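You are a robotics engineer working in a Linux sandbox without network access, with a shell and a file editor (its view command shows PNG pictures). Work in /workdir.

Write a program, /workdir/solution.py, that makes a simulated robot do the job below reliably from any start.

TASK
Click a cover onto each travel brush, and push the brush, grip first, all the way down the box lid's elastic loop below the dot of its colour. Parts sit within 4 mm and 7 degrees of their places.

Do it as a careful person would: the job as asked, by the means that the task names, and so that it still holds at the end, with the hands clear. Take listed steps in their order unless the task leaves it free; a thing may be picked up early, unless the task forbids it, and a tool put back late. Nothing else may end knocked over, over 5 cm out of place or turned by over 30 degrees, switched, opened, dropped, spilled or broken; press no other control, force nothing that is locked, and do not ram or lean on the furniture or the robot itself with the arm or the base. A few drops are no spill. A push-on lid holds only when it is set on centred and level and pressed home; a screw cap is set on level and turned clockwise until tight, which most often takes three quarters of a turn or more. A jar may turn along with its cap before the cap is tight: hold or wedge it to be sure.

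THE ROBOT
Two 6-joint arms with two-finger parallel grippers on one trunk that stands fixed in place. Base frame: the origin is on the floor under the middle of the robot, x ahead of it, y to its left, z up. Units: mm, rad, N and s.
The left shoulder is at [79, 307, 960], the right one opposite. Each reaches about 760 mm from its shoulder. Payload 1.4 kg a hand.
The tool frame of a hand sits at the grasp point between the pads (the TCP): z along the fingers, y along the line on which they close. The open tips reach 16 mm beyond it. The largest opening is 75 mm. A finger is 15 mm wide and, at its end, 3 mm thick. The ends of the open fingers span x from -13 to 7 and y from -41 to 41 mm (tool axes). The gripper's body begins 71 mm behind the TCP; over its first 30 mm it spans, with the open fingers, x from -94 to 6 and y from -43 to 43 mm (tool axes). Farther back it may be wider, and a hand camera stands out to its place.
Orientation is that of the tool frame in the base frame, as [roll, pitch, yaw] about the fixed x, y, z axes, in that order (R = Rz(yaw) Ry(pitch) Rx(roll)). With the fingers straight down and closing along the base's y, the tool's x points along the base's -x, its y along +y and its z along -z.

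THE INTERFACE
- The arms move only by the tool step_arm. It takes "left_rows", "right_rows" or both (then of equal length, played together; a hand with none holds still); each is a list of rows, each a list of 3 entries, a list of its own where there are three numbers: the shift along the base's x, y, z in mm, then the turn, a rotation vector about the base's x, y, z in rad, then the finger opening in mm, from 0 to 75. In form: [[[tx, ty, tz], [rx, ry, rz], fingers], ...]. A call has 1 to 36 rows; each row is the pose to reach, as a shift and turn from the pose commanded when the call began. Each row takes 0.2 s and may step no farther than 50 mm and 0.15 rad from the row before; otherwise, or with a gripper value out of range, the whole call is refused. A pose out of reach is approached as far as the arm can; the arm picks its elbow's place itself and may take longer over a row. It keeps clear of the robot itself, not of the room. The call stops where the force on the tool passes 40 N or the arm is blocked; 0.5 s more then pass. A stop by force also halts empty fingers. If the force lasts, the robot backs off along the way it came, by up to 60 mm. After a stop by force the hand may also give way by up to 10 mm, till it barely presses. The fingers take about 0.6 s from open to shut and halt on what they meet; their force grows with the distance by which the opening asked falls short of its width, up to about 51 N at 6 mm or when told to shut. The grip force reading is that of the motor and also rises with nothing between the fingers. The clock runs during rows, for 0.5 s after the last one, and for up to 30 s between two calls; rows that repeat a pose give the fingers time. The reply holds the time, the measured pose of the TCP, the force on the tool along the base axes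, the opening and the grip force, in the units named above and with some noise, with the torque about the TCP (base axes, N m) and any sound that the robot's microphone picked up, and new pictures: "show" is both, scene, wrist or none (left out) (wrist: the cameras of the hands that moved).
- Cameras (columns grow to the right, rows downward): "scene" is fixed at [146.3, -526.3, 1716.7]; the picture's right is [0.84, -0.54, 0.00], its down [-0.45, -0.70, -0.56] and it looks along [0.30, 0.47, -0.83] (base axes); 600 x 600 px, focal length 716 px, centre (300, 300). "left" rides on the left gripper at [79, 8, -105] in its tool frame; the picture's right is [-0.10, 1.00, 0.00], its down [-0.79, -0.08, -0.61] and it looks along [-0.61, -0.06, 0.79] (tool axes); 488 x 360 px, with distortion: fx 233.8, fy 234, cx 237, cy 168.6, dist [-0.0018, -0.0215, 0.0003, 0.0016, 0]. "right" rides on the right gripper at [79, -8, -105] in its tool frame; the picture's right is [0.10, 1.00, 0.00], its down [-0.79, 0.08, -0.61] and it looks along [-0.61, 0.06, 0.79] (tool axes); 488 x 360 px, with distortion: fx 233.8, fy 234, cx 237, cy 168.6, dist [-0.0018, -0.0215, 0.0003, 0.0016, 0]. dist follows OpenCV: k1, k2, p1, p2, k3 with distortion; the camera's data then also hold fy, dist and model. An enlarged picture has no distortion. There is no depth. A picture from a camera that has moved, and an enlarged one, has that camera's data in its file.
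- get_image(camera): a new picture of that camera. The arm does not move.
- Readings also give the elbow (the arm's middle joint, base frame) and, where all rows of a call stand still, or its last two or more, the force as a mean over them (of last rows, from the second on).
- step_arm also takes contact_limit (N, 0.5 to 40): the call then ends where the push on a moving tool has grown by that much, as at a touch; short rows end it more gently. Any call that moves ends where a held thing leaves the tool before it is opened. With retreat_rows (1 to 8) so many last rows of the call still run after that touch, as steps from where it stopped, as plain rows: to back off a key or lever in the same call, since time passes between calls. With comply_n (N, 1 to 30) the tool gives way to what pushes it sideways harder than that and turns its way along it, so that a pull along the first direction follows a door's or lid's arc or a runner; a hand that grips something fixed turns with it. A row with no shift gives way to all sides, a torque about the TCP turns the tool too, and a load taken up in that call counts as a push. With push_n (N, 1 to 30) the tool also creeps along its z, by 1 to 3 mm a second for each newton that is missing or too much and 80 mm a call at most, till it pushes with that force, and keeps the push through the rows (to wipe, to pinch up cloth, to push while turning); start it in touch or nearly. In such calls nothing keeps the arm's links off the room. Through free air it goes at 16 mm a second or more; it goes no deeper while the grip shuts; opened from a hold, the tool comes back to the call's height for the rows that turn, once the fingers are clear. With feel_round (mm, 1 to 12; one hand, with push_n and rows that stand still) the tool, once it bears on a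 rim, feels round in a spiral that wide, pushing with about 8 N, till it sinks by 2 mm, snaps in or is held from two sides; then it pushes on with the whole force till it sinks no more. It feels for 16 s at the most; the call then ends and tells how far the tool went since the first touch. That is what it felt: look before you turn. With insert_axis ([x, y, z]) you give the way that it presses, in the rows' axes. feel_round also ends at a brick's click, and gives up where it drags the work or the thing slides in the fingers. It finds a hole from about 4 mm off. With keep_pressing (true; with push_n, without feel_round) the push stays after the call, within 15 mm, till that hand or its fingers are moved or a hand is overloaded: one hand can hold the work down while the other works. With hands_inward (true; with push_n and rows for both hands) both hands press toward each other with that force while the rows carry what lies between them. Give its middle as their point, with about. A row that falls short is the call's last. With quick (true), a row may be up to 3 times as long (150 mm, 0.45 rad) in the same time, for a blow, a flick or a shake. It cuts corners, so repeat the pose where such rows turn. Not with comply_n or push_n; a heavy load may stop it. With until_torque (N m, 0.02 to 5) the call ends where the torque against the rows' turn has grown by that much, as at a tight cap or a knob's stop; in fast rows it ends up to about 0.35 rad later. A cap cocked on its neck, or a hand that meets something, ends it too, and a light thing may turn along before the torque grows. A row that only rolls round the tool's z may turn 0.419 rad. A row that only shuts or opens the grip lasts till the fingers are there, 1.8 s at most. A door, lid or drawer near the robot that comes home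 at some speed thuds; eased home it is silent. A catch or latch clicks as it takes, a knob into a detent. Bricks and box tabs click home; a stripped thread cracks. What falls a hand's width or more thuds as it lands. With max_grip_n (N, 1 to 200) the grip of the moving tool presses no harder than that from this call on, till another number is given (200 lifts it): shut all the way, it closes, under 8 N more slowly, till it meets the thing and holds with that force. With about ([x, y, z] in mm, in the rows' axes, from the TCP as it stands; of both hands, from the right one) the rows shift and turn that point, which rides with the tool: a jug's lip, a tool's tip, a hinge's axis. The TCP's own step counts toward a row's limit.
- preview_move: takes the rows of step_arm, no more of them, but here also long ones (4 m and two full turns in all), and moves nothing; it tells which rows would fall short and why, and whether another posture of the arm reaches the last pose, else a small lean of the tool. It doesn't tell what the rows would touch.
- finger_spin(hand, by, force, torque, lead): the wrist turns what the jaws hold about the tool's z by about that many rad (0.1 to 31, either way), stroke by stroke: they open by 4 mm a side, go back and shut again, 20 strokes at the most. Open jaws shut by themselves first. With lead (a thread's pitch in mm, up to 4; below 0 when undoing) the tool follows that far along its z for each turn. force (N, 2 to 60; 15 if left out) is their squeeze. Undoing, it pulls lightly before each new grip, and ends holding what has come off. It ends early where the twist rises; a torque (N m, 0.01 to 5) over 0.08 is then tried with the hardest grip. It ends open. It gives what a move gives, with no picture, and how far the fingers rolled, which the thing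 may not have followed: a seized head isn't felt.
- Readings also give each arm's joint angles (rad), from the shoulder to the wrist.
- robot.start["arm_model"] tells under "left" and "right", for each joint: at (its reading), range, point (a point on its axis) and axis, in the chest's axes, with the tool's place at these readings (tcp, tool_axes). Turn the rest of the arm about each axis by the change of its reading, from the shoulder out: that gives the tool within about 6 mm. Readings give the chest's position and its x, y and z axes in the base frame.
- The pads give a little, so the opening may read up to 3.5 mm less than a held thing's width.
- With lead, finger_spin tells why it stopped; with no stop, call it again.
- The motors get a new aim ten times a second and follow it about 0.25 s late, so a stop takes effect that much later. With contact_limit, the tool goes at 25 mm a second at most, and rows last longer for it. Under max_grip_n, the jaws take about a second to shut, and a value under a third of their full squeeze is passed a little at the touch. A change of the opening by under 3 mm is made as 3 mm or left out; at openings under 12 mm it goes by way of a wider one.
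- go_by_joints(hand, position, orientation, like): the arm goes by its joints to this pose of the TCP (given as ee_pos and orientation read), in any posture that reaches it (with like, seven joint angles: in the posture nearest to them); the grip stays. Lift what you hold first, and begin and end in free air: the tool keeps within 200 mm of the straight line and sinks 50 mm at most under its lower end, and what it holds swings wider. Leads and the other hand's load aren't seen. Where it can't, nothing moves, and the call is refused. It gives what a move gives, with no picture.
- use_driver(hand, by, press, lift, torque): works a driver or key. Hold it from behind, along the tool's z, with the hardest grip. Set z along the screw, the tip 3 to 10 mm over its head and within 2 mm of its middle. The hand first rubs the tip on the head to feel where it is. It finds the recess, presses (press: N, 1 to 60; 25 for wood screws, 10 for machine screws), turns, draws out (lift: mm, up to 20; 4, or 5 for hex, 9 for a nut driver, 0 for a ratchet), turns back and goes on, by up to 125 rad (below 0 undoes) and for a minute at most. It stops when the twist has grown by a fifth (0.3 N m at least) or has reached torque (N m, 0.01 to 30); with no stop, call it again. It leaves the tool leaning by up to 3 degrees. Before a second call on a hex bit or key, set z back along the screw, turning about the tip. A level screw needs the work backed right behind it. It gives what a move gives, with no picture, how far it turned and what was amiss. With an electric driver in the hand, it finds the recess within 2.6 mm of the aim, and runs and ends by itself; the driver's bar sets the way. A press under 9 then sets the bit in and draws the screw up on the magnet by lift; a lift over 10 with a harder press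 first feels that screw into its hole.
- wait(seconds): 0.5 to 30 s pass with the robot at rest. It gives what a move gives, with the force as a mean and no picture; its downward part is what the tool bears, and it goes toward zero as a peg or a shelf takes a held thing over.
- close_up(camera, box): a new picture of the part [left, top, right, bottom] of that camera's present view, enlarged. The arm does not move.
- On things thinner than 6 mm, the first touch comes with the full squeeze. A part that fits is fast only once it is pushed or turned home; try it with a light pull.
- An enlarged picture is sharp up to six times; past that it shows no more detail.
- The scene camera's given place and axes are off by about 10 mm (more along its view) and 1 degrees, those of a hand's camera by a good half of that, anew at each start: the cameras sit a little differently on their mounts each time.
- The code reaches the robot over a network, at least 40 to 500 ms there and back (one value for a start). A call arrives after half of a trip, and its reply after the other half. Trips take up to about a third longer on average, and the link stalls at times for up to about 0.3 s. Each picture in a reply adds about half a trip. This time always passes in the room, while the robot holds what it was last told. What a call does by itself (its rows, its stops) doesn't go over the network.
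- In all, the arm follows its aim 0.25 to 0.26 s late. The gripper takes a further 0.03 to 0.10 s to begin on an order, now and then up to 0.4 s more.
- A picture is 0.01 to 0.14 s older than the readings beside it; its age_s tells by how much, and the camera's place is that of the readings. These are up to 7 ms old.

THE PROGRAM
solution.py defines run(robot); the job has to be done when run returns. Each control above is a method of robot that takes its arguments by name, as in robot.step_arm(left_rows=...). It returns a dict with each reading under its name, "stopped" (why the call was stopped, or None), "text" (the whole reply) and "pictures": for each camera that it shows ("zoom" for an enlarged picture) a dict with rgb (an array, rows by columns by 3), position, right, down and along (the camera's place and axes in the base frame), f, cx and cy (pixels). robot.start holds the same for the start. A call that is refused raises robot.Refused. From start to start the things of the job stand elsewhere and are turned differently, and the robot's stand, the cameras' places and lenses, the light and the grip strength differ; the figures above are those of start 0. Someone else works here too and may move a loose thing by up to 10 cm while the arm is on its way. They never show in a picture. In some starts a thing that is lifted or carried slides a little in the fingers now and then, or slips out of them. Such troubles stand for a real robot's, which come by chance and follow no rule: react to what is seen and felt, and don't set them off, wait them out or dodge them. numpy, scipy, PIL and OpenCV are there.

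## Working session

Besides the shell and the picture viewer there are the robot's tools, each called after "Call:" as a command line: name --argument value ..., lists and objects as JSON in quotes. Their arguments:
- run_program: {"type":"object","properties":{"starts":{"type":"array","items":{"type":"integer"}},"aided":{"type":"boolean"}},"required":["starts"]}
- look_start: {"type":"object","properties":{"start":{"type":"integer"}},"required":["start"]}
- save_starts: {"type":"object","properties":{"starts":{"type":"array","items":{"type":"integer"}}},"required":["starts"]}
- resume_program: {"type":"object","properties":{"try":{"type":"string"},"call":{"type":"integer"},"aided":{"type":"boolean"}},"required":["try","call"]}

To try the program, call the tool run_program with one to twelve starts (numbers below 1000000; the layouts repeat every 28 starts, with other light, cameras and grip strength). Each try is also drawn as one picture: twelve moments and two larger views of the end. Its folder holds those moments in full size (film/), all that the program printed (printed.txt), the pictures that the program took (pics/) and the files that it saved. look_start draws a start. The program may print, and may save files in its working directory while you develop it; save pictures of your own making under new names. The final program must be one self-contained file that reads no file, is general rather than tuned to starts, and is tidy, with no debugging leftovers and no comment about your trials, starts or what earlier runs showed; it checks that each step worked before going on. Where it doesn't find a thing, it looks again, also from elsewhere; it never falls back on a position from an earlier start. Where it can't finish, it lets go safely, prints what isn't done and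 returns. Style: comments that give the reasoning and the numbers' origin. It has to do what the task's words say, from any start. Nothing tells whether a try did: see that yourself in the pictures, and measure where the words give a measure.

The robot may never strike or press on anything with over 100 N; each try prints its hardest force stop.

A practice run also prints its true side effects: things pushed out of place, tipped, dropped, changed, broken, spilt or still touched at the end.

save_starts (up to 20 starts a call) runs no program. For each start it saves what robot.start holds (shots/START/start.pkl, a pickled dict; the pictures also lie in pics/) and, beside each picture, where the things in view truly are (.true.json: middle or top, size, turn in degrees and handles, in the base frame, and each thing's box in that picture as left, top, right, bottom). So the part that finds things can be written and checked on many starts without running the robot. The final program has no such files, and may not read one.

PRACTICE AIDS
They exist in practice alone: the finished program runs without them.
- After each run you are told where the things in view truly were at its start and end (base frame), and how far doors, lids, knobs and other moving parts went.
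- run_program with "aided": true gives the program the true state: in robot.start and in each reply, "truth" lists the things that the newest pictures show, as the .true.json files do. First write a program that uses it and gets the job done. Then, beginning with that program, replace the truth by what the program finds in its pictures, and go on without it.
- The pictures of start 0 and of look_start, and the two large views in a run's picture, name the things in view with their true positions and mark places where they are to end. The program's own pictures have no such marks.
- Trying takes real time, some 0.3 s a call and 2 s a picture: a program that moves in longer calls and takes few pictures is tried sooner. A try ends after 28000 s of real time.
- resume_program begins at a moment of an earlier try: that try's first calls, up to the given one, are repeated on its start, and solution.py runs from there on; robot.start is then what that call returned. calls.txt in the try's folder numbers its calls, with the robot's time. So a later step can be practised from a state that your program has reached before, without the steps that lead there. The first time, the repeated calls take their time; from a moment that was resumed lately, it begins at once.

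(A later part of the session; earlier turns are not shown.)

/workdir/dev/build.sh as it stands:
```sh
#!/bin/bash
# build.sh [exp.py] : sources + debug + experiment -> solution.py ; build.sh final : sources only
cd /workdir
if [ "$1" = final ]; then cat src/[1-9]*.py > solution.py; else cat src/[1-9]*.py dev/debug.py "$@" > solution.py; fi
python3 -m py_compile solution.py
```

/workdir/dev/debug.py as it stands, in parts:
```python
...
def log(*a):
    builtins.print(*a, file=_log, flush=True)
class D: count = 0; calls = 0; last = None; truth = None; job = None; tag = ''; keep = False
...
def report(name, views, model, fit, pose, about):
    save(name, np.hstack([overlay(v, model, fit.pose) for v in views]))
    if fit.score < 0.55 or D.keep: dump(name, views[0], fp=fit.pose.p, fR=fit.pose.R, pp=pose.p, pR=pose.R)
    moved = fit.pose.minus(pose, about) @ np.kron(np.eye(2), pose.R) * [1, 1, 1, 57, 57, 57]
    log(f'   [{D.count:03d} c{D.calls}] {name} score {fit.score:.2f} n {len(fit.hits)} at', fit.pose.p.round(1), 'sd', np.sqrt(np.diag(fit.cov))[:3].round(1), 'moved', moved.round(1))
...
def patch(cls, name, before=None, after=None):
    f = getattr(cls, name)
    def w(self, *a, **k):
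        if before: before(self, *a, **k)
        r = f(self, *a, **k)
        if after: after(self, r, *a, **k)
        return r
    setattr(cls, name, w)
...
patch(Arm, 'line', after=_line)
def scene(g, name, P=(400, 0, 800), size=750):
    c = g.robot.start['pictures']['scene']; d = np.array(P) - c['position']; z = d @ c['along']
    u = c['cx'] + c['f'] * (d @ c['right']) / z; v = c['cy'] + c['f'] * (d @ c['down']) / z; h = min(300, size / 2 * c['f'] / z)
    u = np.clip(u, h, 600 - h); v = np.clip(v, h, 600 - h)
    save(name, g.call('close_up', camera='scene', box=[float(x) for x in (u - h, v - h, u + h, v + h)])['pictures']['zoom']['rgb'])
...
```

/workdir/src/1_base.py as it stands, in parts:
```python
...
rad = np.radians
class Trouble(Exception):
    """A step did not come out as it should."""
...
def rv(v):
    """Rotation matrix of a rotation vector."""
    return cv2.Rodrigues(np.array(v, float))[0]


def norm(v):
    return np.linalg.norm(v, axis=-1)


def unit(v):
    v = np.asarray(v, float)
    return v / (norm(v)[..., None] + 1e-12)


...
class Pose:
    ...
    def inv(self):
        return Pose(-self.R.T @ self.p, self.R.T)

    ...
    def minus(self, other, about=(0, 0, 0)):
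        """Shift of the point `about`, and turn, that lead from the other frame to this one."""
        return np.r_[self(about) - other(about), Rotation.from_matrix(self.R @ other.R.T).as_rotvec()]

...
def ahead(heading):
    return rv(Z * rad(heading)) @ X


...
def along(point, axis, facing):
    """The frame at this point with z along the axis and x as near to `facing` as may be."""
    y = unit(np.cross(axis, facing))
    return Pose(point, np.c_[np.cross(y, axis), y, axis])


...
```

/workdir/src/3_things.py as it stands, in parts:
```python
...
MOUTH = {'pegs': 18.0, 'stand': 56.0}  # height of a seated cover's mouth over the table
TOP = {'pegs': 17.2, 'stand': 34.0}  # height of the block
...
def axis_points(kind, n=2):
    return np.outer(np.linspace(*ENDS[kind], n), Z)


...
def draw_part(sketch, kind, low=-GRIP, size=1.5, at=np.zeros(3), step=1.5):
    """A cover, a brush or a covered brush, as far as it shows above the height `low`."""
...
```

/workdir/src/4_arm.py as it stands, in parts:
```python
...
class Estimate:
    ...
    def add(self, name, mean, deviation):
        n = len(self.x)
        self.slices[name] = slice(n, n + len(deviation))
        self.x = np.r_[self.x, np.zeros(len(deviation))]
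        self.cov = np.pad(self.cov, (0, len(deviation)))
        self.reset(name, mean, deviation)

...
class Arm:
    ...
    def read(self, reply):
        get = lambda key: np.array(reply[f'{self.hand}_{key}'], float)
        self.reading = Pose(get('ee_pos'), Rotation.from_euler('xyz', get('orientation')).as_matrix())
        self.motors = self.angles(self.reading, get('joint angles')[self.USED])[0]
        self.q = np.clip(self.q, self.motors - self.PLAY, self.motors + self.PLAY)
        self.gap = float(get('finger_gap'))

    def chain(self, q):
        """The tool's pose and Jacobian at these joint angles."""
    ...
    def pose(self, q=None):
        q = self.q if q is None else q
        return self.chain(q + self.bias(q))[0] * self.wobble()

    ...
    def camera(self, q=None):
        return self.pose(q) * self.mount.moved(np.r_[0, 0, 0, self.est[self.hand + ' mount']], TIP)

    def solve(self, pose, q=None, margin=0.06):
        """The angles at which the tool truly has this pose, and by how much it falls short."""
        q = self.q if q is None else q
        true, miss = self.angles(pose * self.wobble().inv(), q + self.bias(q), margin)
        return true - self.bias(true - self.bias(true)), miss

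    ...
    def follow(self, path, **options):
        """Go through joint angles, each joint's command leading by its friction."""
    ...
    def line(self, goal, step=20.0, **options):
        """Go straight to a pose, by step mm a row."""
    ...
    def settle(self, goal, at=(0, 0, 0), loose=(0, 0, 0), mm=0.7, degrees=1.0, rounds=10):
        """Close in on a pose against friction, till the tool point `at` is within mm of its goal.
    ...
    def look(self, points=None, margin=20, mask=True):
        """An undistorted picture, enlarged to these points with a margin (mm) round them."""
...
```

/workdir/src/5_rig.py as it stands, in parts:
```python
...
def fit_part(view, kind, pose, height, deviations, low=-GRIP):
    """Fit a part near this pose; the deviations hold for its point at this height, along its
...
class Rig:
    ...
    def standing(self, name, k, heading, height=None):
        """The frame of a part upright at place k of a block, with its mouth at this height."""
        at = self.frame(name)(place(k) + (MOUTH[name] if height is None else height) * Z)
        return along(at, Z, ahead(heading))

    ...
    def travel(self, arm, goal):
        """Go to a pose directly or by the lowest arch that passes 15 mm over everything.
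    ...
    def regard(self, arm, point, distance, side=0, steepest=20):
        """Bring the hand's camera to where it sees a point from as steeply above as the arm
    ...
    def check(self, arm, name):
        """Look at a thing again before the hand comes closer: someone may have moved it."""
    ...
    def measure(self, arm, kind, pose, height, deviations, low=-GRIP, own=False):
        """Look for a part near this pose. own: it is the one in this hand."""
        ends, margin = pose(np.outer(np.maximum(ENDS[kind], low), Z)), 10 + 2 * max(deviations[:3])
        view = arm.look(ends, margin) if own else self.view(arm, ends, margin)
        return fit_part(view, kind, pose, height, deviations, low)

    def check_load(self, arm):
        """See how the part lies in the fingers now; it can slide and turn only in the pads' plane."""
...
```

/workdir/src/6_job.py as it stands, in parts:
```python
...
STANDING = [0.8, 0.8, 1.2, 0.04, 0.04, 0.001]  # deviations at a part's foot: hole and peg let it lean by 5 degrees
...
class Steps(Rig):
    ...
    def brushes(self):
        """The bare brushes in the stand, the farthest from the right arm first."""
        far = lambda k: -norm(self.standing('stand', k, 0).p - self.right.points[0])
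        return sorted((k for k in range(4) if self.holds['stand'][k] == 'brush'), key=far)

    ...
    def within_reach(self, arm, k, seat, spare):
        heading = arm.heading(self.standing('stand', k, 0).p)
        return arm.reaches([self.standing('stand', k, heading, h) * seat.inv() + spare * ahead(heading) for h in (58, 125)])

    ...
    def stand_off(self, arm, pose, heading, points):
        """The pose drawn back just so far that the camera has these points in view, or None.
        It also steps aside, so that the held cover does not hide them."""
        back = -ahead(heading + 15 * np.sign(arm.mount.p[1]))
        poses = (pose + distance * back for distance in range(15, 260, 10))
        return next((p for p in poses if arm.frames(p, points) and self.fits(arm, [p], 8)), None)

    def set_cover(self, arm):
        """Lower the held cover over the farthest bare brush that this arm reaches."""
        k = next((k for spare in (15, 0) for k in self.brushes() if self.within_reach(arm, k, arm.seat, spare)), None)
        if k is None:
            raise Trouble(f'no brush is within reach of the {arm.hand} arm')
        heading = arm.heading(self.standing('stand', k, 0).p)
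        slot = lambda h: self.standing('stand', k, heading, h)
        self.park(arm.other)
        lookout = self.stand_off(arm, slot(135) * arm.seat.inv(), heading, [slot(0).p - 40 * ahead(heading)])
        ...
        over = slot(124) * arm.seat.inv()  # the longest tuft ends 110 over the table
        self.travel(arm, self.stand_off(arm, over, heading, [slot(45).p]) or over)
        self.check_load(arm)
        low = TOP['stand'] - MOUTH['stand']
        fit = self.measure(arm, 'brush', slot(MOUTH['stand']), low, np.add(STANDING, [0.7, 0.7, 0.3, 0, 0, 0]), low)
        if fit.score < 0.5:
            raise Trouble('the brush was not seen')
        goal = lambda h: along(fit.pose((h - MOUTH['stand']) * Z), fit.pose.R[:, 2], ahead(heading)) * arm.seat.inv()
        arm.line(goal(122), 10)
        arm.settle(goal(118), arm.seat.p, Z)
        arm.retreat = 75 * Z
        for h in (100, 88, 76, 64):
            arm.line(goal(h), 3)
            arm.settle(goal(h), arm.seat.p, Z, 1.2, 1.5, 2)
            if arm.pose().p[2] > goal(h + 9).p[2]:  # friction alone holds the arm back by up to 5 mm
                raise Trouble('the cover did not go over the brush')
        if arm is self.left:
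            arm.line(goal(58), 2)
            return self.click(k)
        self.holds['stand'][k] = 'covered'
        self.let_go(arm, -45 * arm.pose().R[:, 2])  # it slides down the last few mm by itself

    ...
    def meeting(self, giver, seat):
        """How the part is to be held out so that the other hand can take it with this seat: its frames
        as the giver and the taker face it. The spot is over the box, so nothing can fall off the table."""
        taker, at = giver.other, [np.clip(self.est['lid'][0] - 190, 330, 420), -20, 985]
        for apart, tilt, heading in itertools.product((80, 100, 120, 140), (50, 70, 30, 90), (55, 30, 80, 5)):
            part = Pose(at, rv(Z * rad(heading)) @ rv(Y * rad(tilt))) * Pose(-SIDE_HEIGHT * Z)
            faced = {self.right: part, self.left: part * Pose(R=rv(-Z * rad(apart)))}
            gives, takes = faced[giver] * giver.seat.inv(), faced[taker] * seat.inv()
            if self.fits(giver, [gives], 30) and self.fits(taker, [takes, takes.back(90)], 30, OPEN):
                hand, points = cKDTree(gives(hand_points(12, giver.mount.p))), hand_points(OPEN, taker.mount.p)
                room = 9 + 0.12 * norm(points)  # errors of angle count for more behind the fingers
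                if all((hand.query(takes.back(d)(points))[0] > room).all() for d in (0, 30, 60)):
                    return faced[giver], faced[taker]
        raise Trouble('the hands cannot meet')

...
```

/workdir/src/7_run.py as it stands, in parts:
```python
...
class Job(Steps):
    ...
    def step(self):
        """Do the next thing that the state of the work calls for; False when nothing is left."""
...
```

View /tmp/m.png

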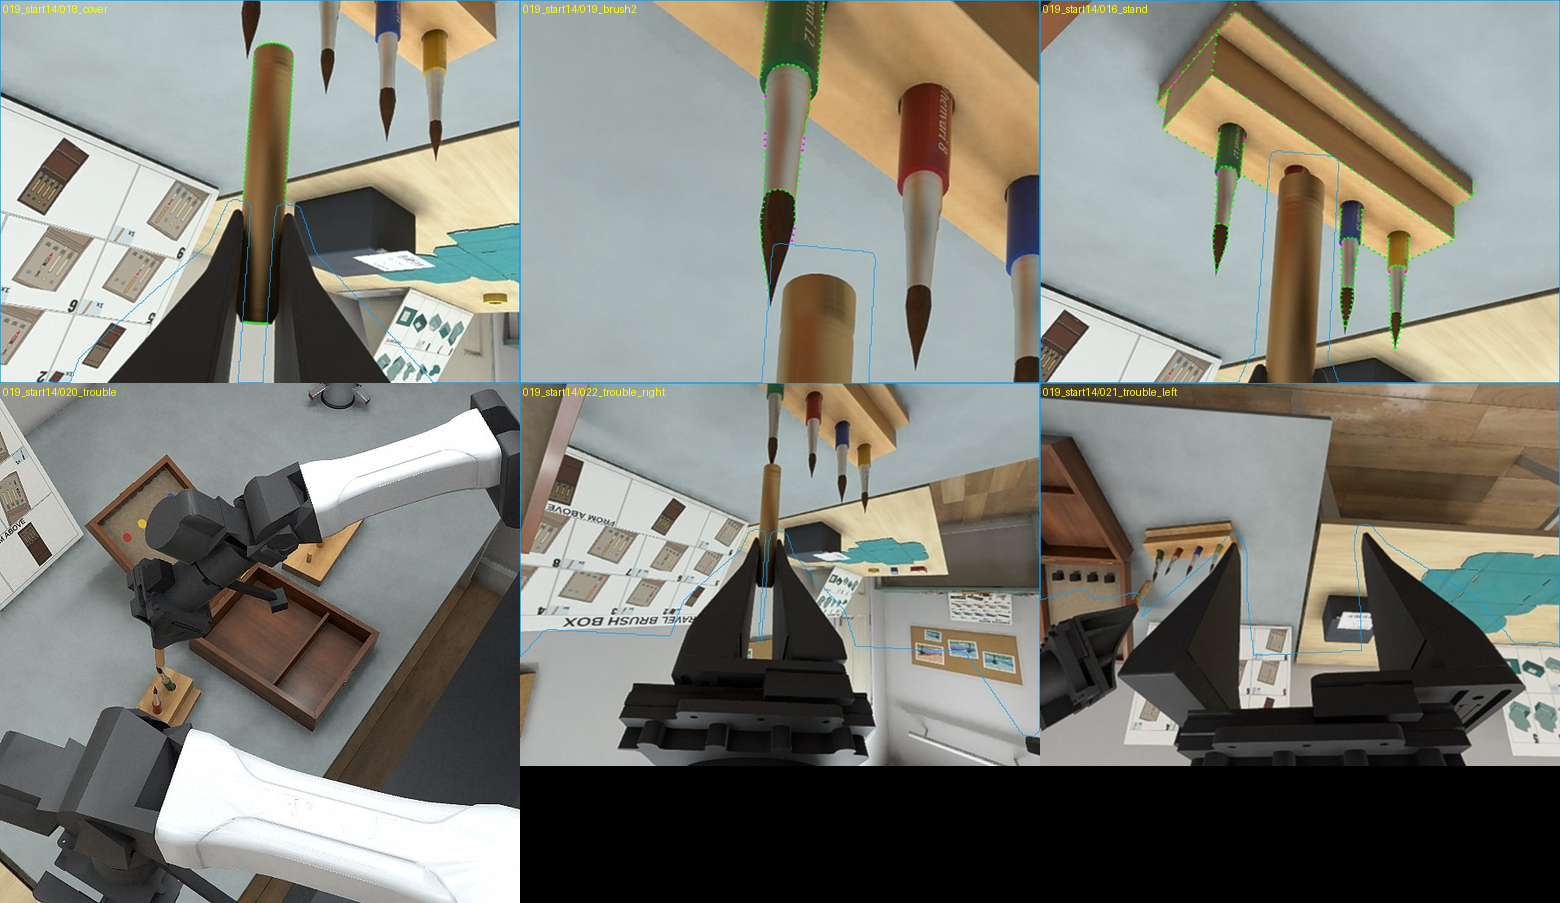

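```bash
cd /workdir && cat > dev/e7.py <<'EOF'
def run(robot):
    g = Job(robot); R, L = g.right, g.left
    while not R.load: g.step()
    arm = R
    ks = [k for k in g.brushes() if g.within_reach(R, k, R.seat, 15)]
    for k in (ks[0], ks[0], ks[-1]):
        heading = arm.heading(g.standing('stand', k, 0).p); Rh = rv(Z * rad(heading))
        slot = lambda h: g.standing('stand', k, heading, h)
        g.regard(L, slot(100).p, 330, 0, 50)
        lookout = g.stand_off(arm, slot(135) * arm.seat.inv(), heading, [slot(0).p - 40 * ahead(heading)])
        g.travel(arm, lookout); g.check(arm, 'stand'); g.check_load(arm)
        over = slot(124) * arm.seat.inv()
        g.travel(arm, g.stand_off(arm, over, heading, [slot(45).p]) or over)
        low = TOP['stand'] - MOUTH['stand']
        fit = g.measure(arm, 'brush', slot(MOUTH['stand']), low, np.add(STANDING, [0.7, 0.7, 0.3, 0, 0, 0]), low)
        goal = lambda h: along(fit.pose((h - MOUTH['stand']) * Z), fit.pose.R[:, 2], ahead(heading)) * arm.seat.inv()
        def show(tag):
            part = arm.part()
            b = g.measure(L, 'brush', fit.pose, low, [3, 3, 3, 0.02, 0.02, 0.001], low)
            v = L.look(part(axis_points('cover')), 15, mask=False)
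            c = fit_part(v, 'cover', part + (b.pose.p - fit.pose.p), 0, [3, 3, 3, 0.02, 0.02, 0.001]); report('wcover', [v], lambda s: draw_part(s, 'cover'), c, part, 0 * Z)
            T = D.truth
            near = lambda word, p: min((t for t in T if word in t['name']), key=lambda t: norm(np.array(t['centre']) - p), default=None)
            tb, tc = near('travel brush', fit.pose.p), near('travel cover', part.p)
            u = unit(np.cross(Z, part.p - L.camera().p))
            est = part.p - fit.pose(50 * Z); seen = c.pose.p - b.pose(50 * Z)
            log('##', tag, 'est mouth-tip', (est @ Rh).round(1), 'mid-mid est', ((part(40 * Z) - fit.pose(4 * Z)) @ Rh).round(1),
                'true', ((np.array(tc['centre']) - tb['centre']) @ Rh).round(1) if tb and tc else None, 'tilts', tb and tb['tilt'], tc and tc['tilt'],
                'watch err %.1f' % ((seen - est) @ u / (ahead(heading) @ u)), 'u.a %.2f' % (ahead(heading) @ u), 'lean', (part.R[:, 2] @ Rh * 57).round(1), 'lead', (1000 * (arm.command - arm.motors)).round(0))
        # shoulder-only dip
        q = arm.solve(goal(100))[0]; up = -np.eye(6)[1] * 18 / abs((arm.chain(q)[1][2, 1]))
        start = arm.pose(q + up)
        arm.line(start + 4 * Z, 10); arm.settle(start, arm.seat.p, Z); show('set')
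        dq = np.eye(6)[1] * (q[1] + 0.008 - arm.q[1])
        arm.command = arm.command
        arm.follow([arm.q + dq * s for s in np.linspace(0.2, 1, 5)]); show('dip')
        arm.line(goal(80), 4); show('80')
        arm.line(goal(64), 4); show('64')
        arm.line(goal(135), 6)
EOF
dev/build.sh dev/e7.py
```

```text
(no output)
```

Call:
run_program --starts '[14,1]' --aided true

```text
start 14: the program ran to its end; ended at 194 s after 124 calls; force stops 0; side effects: tb cover0 is still touched; picture: runs/021_start14/film.png
truly, at the start (base frame, mm): walnut sketch box middle [390.0, -40.0, 760.0], turned -90.0 degrees; red travel brush middle [461.0, 166.0, 798.0], turned -80.0 degrees; yellow travel brush middle [447.0, 245.0, 799.0], turned -80.0 degrees; green travel brush middle [468.0, 127.0, 800.0], turned -80.0 degrees; blue travel brush middle [454.0, 206.0, 801.0], turned -80.0 degrees; brass travel cover middle [442.0, -192.0, 798.0], turned -85.0 degrees; brass travel cover middle [445.0, -232.0, 798.0], turned -85.0 degrees; brass travel cover middle [448.0, -272.0, 798.0], turned -85.0 degrees; brass travel cover middle [452.0, -312.0, 798.0], turned -85.0 degrees; cover peg block middle [447.0, -252.0, 759.0], turned -85.0 degrees; first toggle clip middle [570.0, -595.0, 773.0], turned to 115.0 degrees (shut 0.0, open 115.0); label middle [616.0, 545.0, 815.0], turned -90.0 degrees; drilled brush stand middle [458.0, 186.0, 757.0], turned -80.0 degrees; steel brush washer middle [622.0, -595.0, 773.0], turned -90.0 degrees; third toggle clip middle [653.0, -547.0, 773.0], turned to 115.0 degrees (shut 0.0, open 115.0)
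truly, at the end (base frame, mm): walnut sketch box middle [390.0, -40.0, 760.0], turned -90.0 degrees; red travel brush middle [461.0, 166.0, 798.0], turned -80.0 degrees; yellow travel brush middle [447.0, 245.0, 799.0], turned -80.0 degrees; green travel brush middle [467.0, 128.0, 800.0], turned -85.0 degrees; blue travel brush middle [454.0, 206.0, 801.0], turned -80.0 degrees; brass travel cover middle [464.0, 127.0, 910.0], turned -55.0 degrees; brass travel cover middle [445.0, -232.0, 798.0], turned -85.0 degrees; drilled brush stand middle [457.0, 186.0, 757.0], turned -80.0 degrees; red brush loop middle [532.0, 11.0, 795.0], slid to -0.0 (shut 0.0, open 3.0); yellow brush loop middle [532.0, -23.0, 795.0], slid to -0.0 (shut 0.0, open 3.0); walnut box lid middle [597.0, -40.0, 832.0], turned to 145.0 degrees (shut 0.0, open 145.0); green brush loop middle [532.0, -57.0, 795.0], slid to -0.0 (shut 0.0, open 3.0); blue brush loop middle [532.0, -91.0, 795.0], slid to -0.0 (shut 0.0, open 3.0); cover peg block middle [447.0, -252.0, 759.0], turned -85.0 degrees; travel brush leaflet middle [871.0, 194.0, 873.0], turned -89.0 degrees
truly, parts that move: first toggle clip turns from 0 (shut) to 115 (open) degrees: 115 at the start, 115 to 115 on the way, 115 at the end; third toggle clip turns from 0 (shut) to 115 (open) degrees: 115 at the start, 115 to 115 on the way, 115 at the end; red brush loop slides from 0 (shut) to 3 (open) mm: -0 at the start, -0 to -0 on the way, -0 at the end; yellow brush loop slides from 0 (shut) to 3 (open) mm: -0 at the start, -0 to -0 on the way, -0 at the end; green brush loop slides from 0 (shut) to 3 (open) mm: -0 at the start, -0 to -0 on the way, -0 at the end; walnut box lid turns from 0 (shut) to 145 (open) degrees: 145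 at the start, 145 to 145 on the way, 145 at the end; blue brush loop slides from 0 (shut) to 3 (open) mm: -0 at the start, -0 to -0 on the way, -0 at the end

start 1: the program ran to its end; ended at 222 s after 122 calls; force stops 0; side effects: tb cover0 is still touched; picture: runs/021_start1/film.png
truly, at the start (base frame, mm): walnut sketch box middle [340.0, -140.0, 760.0], turned -90.0 degrees; red travel brush middle [395.0, 63.0, 798.0], turned -77.0 degrees; yellow travel brush middle [378.0, 141.0, 799.0], turned -77.0 degrees; green travel brush middle [404.0, 24.0, 800.0], turned -77.0 degrees; blue travel brush middle [386.0, 102.0, 801.0], turned -77.0 degrees; brass travel cover middle [349.0, -319.0, 798.0], turned -86.0 degrees; brass travel cover middle [352.0, -359.0, 798.0], turned -86.0 degrees; brass travel cover middle [355.0, -399.0, 798.0], turned -86.0 degrees; brass travel cover middle [358.0, -439.0, 798.0], turned -86.0 degrees; cover peg block middle [353.0, -379.0, 759.0], turned -86.0 degrees; blue brush loop middle [482.0, -191.0, 795.0], slid to -0.0 (shut 0.0, open 3.0); green brush loop middle [482.0, -157.0, 795.0], slid to -0.0 (shut 0.0, open 3.0); yellow brush loop middle [482.0, -123.0, 795.0], slid to -0.0 (shut 0.0, open 3.0); walnut box lid middle [547.0, -140.0, 832.0], turned to 145.0 degrees (shut 0.0, open 145.0); label middle [566.0, 445.0, 815.0], turned -90.0 degrees; red brush loop middle [482.0, -89.0, 795.0], slid to -0.0 (shut 0.0, open 3.0)
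truly, at the end (base frame, mm): walnut sketch box middle [340.0, -140.0, 760.0], turned -90.0 degrees; red travel brush middle [395.0, 63.0, 798.0], turned -77.0 degrees; yellow travel brush middle [378.0, 141.0, 799.0], turned -79.0 degrees; green travel brush middle [405.0, 24.0, 800.0], turned -78.0 degrees; blue travel brush middle [386.0, 102.0, 801.0], turned -77.0 degrees; brass travel cover middle [405.0, 24.0, 915.0], turned -39.0 degrees; brass travel cover middle [352.0, -359.0, 798.0], turned -86.0 degrees; brass travel cover middle [355.0, -399.0, 798.0], turned -86.0 degrees; brass travel cover middle [358.0, -439.0, 798.0], turned -86.0 degrees; drilled brush stand middle [391.0, 82.0, 757.0], turned -77.0 degrees; red brush loop middle [482.0, -89.0, 795.0], slid to -0.0 (shut 0.0, open 3.0); yellow brush loop middle [482.0, -123.0, 795.0], slid to -0.0 (shut 0.0, open 3.0); walnut box lid middle [547.0, -140.0, 832.0], turned to 145.0 degrees (shut 0.0, open 145.0); green brush loop middle [482.0, -157.0, 795.0], slid to -0.0 (shut 0.0, open 3.0); blue brush loop middle [482.0, -191.0, 795.0], slid to -0.0 (shut 0.0, open 3.0); travel brush leaflet middle [771.0, 82.0, 873.0], turned -99.0 degrees
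truly, parts that move: blue brush loop slides from 0 (shut) to 3 (open) mm: -0 at the start, -0 to -0 on the way, -0 at the end; green brush loop slides from 0 (shut) to 3 (open) mm: -0 at the start, -0 to -0 on the way, -0 at the end; yellow brush loop slides from 0 (shut) to 3 (open) mm: -0 at the start, -0 to -0 on the way, -0 at the end; walnut box lid turns from 0 (shut) to 145 (open) degrees: 145 at the start, 145 to 145 on the way, 145 at the end; red brush loop slides from 0 (shut) to 3 (open) mm: -0 at the start, -0 to -0 on the way, -0 at the end
```

```bash
cd /workdir && for s in 14 1; do grep "##\|wcover\|Error" runs/021_start$s/log.txt | cut -c1-230; done
```

```text
   [020 c61] wcover score 0.53 n 128 at [466.8 123.  858.3] sd [1.5 0.6 1.3] moved [-0.3  0.6 -0.5 -0.5  1.3 -0. ]
## set est mouth-tip [ 2.9 -0.1 11.7] mid-mid est [ 2.2 -0.4 97.7] true [ 2.1  0.7 97. ] tilts 0 0 watch err -0.8 u.a 0.94 lean [-1.2 -0.3 57. ] lead [ -1. -11.   1.  19.   3.  -8.]
   [022 c64] wcover score 0.53 n 128 at [462.8 118.7 838.2] sd [1.5 0.7 1.4] moved [-0.2  0.5 -0.2 -0.6  1.3 -0. ]
## dip est mouth-tip [-3.1 -0.  -8.7] mid-mid est [-2.1 -0.4 77.2] true [-2.1  0.8 77. ] tilts 1 2 watch err 0.7 u.a 0.94 lean [ 1.1 -0.3 57. ] lead [-1. 28. -5. 16.  3. -8.]
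   [024 c67] wcover score 0.52 n 128 at [465.2 121.5 823.7] sd [1.5 0.7 1.6] moved [-0.5  0.6  0.2 -0.6  1.3 -0. ]
## 80 est mouth-tip [  0.9   0.1 -23.6] mid-mid est [ 1.4 -0.4 62.4] true [ 1.4 -0.  62. ] tilts 2 2 watch err 0.3 u.a 0.94 lean [ 0.4 -0.4 57. ] lead [  4.  20.  40. -44.  20.  18.]
   [026 c70] wcover score 0.51 n 128 at [465.  121.1 807.6] sd [1.5 0.7 1.6] moved [-0.9 -0.1  0.7 -0.6  1.4  0. ]
## 64 est mouth-tip [  0.9   0.6 -40.2] mid-mid est [ 1.3  0.1 45.8] true [ 1.4 -0.  46. ] tilts 1 2 watch err -0.7 u.a 0.94 lean [ 0.3 -0.5 57. ] lead [  5.  19.  38. -42.  19.  18.]
   [031 c85] wcover score 0.53 n 128 at [465.3 122.5 857.7] sd [1.5 0.7 1.3] moved [-0.9  0.4 -1.5 -0.6  1.4  0. ]
## set est mouth-tip [ 3.3  0.6 12. ] mid-mid est [ 0.7  0.3 98. ] true [ 0.7  0.7 96. ] tilts 0 1 watch err -1.8 u.a 0.93 lean [-2.6 -0.4 56.9] lead [  2. -41.   6. -16.  -7. -19.]
   [033 c88] wcover score 0.53 n 128 at [462.7 119.4 837.5] sd [1.5 0.7 1.4] moved [-0.7  0.3  0.  -0.6  1.4  0. ]
## dip est mouth-tip [-0.9  0.4 -9.7] mid-mid est [-2.   0.1 76.3] true [-2.1  0.7 76. ] tilts 0 1 watch err -1.4 u.a 0.94 lean [-0.5 -0.3 57. ] lead [  0.  30.  -0. -11.  -6. -16.]
   [035 c91] wcover score 0.52 n 128 at [463.4 119.5 821.9] sd [1.3 0.6 1.4] moved [-0.8  0.3  0.2 -0.5  1.4 -0. ]
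## 80 est mouth-tip [ -0.2  -0.  -25.4] mid-mid est [-1.4 -0.4 60.5] true [-0.7  0.7 60. ] tilts 2 1 watch err 0.0 u.a 0.94 lean [-0.7 -0.4 57. ] lead [  6.  29.  21. -31.  22.  18.]
   [037 c94] wcover score 0.51 n 128 at [464.2 118.7 806.2] sd [1.5 0.7 1.7] moved [-1.   0.   0.6 -0.6  1.4 -0. ]
## 64 est mouth-tip [ -0.1  -0.8 -41.5] mid-mid est [-1.3 -1.  44.5] true [ 0.  0. 44.] tilts 3 1 watch err 1.1 u.a 0.94 lean [-0.8 -0.1 57. ] lead [  7.  32.  16. -27.  12.  11.]
   [042 c114] wcover score 0.52 n 128 at [463.6 122.5 857.5] sd [1.5 0.7 1.3] moved [-1.1  0.4 -0.8 -0.6  1.5 -0. ]
## set est mouth-tip [ 4.1  0.1 11.6] mid-mid est [-0.5  1.8 97.4] true [ 0.7  2.1 96. ] tilts 3 3 watch err 0.5 u.a 0.94 lean [-4.   1.2 56.8] lead [  1. -15.  -1. -33.  -1. -13.]
   [044 c117] wcover score 0.52 n 128 at [462.7 122.1 841.2] sd [1.5 0.7 1.4] moved [-0.9  0.9  0.1 -0.5  1.4 -0. ]
## dip est mouth-tip [ 3.   0.1 -5.7] mid-mid est [-0.7  1.8 80.2] true [ 0.7  2.1 80. ] tilts 3 2 watch err 0.8 u.a 0.94 lean [-2.6  1.2 56.9] lead [ -0.  29.  -2. -24.  -0. -14.]
   [046 c120] wcover score 0.51 n 128 at [460.8 121.4 821.9] sd [1.5 0.7 1.5] moved [-2.4  1.8 -1.8 -0.7  1.7 -0. ]
## 80 est mouth-tip [  2.6   0.1 -23.1] mid-mid est [-1.2  1.8 62.8] true [-1.4  1.4 59. ] tilts 3 2 watch err -1.4 u.a 0.94 lean [-2.9  1.2 56.9] lead [ -3.  35.   7. -19.  -2.  -4.]
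   [048 c123] wcover score 0.51 n 128 at [460.7 122.6 802. ] sd [1.5 0.7 1.7] moved [-1.9  2.7 -3.1 -0.5  1.6  0. ]
## 64 est mouth-tip [  2.9   0.1 -41.6] mid-mid est [-0.6  1.9 44.3] true [-0.7  2.1 44. ] tilts 3 2 watch err -0.3 u.a 0.94 lean [-2.4  1.2 56.9] lead [ -6.  28.  18. -27.  -4.   0.]
   [021 c57] wcover score 0.51 n 128 at [384.9 144.8 856.5] sd [1.7 0.8 1.5] moved [-0.3  1.7 -3.1 -0.   0.4 -0. ]
## set est mouth-tip [ 3.3  0.2 11. ] mid-mid est [ 1.7 -0.4 97. ] true [ 1.4 -0.2 97. ] tilts 0 1 watch err -0.2 u.a 0.98 lean [-2.  -0.5 57. ] lead [  0. -41.   1.  -7.  -5.  10.]
   [023 c60] wcover score 0.50 n 128 at [381.7 140.9 833.6] sd [1.6 0.8 1.6] moved [-0.2  1.9 -2.8 -0.1  0.4 -0. ]
## dip est mouth-tip [ -1.7   0.2 -12.2] mid-mid est [-1.5 -0.4 73.8] true [-1.4  0.2 74. ] tilts 0 1 watch err -0.1 u.a 0.99 lean [ 0.6 -0.5 57. ] lead [-1. 27.  1. -8. -6.  8.]
   [025 c63] wcover score 0.50 n 128 at [380.6 140.  817.5] sd [1.5 0.8 1.6] moved [-0.2  2.1 -2.6 -0.1  0.4 -0. ]
## 80 est mouth-tip [ -3.2   0.3 -28.4] mid-mid est [-3.  -0.4 57.6] true [ 0.  0. 58.] tilts 4 1 watch err 1.9 u.a 0.99 lean [ 0.5 -0.5 57. ] lead [ -0. -22.  15. -27.   4.   1.]
   [027 c66] wcover score 0.50 n 128 at [380.4 142.3 799.8] sd [1.5 0.8 1.8] moved [-0.4  3.9 -5.1 -0.1  0.5  0. ]
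## 64 est mouth-tip [ -1.3   0.  -43.7] mid-mid est [-1.5 -0.6 42.3] true [ 0.  0. 43.] tilts 3 0 watch err 2.0 u.a 0.99 lean [-0.1 -0.4 57. ] lead [  1.  31.   4. -15.   9.  -5.]
   [032 c87] wcover score 0.51 n 128 at [384.3 145.  857.4] sd [1.6 0.8 1.4] moved [ 0.2  2.1 -2.9 -0.   0.4 -0. ]
## set est mouth-tip [ 4.5 -0.2 12.1] mid-mid est [ 1.2 -0.7 98. ] true [ 0.8  0.6 98. ] tilts 0 3 watch err -2.0 u.a 0.98 lean [-3.1 -0.2 56.9] lead [-1. -2.  0. 17.  1. 14.]
   [034 c90] wcover score 0.50 n 128 at [381.9 142.1 841.3] sd [1.5 0.8 1.5] moved [ 0.8  2.1 -2.3 -0.   0.2 -0. ]
## dip est mouth-tip [ 0.2  0.1 -4.5] mid-mid est [-1.7 -0.5 81.5] true [-2.  1. 82.] tilts 0 1 watch err -1.5 u.a 0.99 lean [-1.2 -0.3 57. ] lead [-2. 28.  2. 12.  0. 10.]
   [036 c93] wcover score 0.50 n 128 at [379.5 142.6 817.8] sd [1.5 0.8 1.7] moved [-1.1  2.8 -4.  -0.1  0.5 -0. ]
## 80 est mouth-tip [  1.1   1.5 -26.3] mid-mid est [-1.   0.7 59.6] true [-2.  1. 58.] tilts 1 1 watch err -2.9 u.a 0.99 lean [-1.3 -0.6 57. ] lead [ -5.  23.  18. -23. -16. -15.]
   [038 c96] wcover score 0.49 n 128 at [381.7 143.9 805. ] sd [1.5 0.8 1.8] moved [ 0.3  2.4 -2.1 -0.1  0.4  0. ]
## 64 est mouth-tip [  2.   1. -41.] mid-mid est [-0.2  0.4 44.9] true [-0.6  0.8 45. ] tilts 1 1 watch err -1.3 u.a 0.98 lean [-1.6 -0.4 57. ] lead [ -8.  25.  16. -20. -17. -11.]
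   [043 c110] wcover score 0.50 n 128 at [413.2  27.7 858.5] sd [1.4 1.1 1.4] moved [ 1.3  0.4 -0.4 -0.1  0.3 -0. ]
## set est mouth-tip [ 3.9 -0.2 10.6] mid-mid est [ 2.6 -0.7 96.6] true [ 2.9 -1.3 96. ] tilts 0 2 watch err 0.4 u.a 0.99 lean [-1.9 -0.4 57. ] lead [  5.  26.   2.  10. -13.  -0.]
   [045 c113] wcover score 0.50 n 128 at [408.7  24.1 836.3] sd [1.3 1.1 1.5] moved [ 0.9  0.8 -0.4 -0.1  0.4  0. ]
## dip est mouth-tip [ -1.5  -0.2 -11.5] mid-mid est [-0.8 -0.7 74.5] true [-0.7 -0.7 74. ] tilts 0 1 watch err 0.1 u.a 0.99 lean [ 0.9 -0.4 57. ] lead [  4.  19.   5.   8. -14.  -0.]
   [047 c117] wcover score 0.49 n 128 at [410.8  25.7 826.9] sd [1.4 1.1 1.7] moved [ 0.7  0.4 -0.5 -0.1  0.4 -0. ]
## 80 est mouth-tip [  1.3  -0.  -20.8] mid-mid est [ 1.5 -0.5 65.2] true [ 1.5 -1.4 65. ] tilts 0 0 watch err -0.2 u.a 0.99 lean [ 0.2 -0.4 57. ] lead [ 2.  1. -3.  4. -0. -0.]
   [049 c121] wcover score 0.50 n 128 at [411.9  26.5 822.7] sd [1.3 1.  1.6] moved [ 0.7  0.4 -0.6 -0.1  0.4 -0. ]
## 64 est mouth-tip [  2.7  -0.3 -24.9] mid-mid est [ 2.5 -0.7 61.1] true [ 2.1 -0.6 61. ] tilts 1 0 watch err -1.4 u.a 0.99 lean [-0.3 -0.3 57. ] lead [ 2.  1. -2.  3.  4.  2.]
```

```bash
cd /workdir && grep "TEXT\|STOP" runs/021_start*/log.txt | cut -c1-250 | head; python3 - <<'EOF'
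import re
p='src/6_job.py'; s=open(p).read()
old=s[s.index("        arm.line(goal(122), 10)\n"):s.index("        if arm is self.left:\n            arm.line(goal(58), 2)")]
new='''        self.catch_tip(arm, goal)
        for h in (86, 75, 64):
            arm.line(goal(h), 4)
            arm.settle(goal(h), arm.seat.p, Z, 1.5, 2.0, 2)
            if arm.pose().p[2] > goal(h + 9).p[2]:  # friction alone holds the arm back by up to 5 mm
                raise Trouble('the cover did not go over the brush')
'''
s=s.replace(old,new)
s=s.replace('''    def set_cover(self, arm):''','''    def catch_tip(self, arm, goal):
        """Take the cover's mouth down past the brush's tip, which is 104 to 110 over the table;
        goal(h) is the hand's pose with the mouth at height h. Elbow and wrist jerk the mouth by up
        to 6 mm as they start, more than its bore allows, so this bit is done by the shoulder alone."""
        q = arm.solve(goal(104))[0]
        down = -np.eye(6)[1] / arm.chain(q)[1][2, 1]  # the shoulder's turn for 1 mm
        start, off = arm.pose(q - 12 * down), lambda h: arm.pose().minus(goal(h), arm.seat.p)[:3]
        arm.line(start + 5 * Z, 10)
        arm.settle(start, arm.seat.p, Z)
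        arm.retreat = 75 * Z
        for _ in range(3):
            if norm(off(96)[:2]) > 4.5:
                break
            if off(96)[2] < 3:
                return
            arm.follow(arm.q + np.outer(np.linspace(0.25, 1, 4), down * min(off(96)[2], 20)))
        raise Trouble("the cover's mouth missed the brush's tip")

    def set_cover(self, arm):''')
s=s.replace("room = 9 + 0.12 * norm(points)","room = 5 + 0.08 * norm(points)")
open(p,'w').write(s)
p='dev/debug.py'; s=open(p).read()
s=s.replace("def scene(g,","""def _follow(arm, r, *a, **k):
    f = sys._getframe(2)
    if f.f_code.co_name == 'catch_tip': log(f'      c{D.calls} dip off', (f.f_locals['off'](96) @ rv(Z * rad(arm.heading(arm.pose().p)))).round(1))
def _settled(arm, r, *a, **k):
    f = sys._getframe(2)
    if f.f_code.co_name == 'catch_tip': log(f'      c{D.calls} dip from', (f.f_locals['off'](96) @ rv(Z * rad(arm.heading(arm.pose().p)))).round(1))
patch(Arm, 'follow', after=_follow); patch(Arm, 'settle', after=_settled)
def scene(g,""")
open(p,'w').write(s)
EOF
dev/build.sh
```

```text
runs/021_start1/log.txt:   TEXT 114 right hand out of reach, approached as far as the arm can: row 4 (row 4: the arm would meet the other arm; short by 4.0 mm and 0.0 rad)
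runs/021_start1/log.txt:   TEXT 118 right hand out of reach, approached as far as the arm can: row 4 (row 4: the arm would meet the other arm; short by 5.0 mm and 0.0 rad)
```

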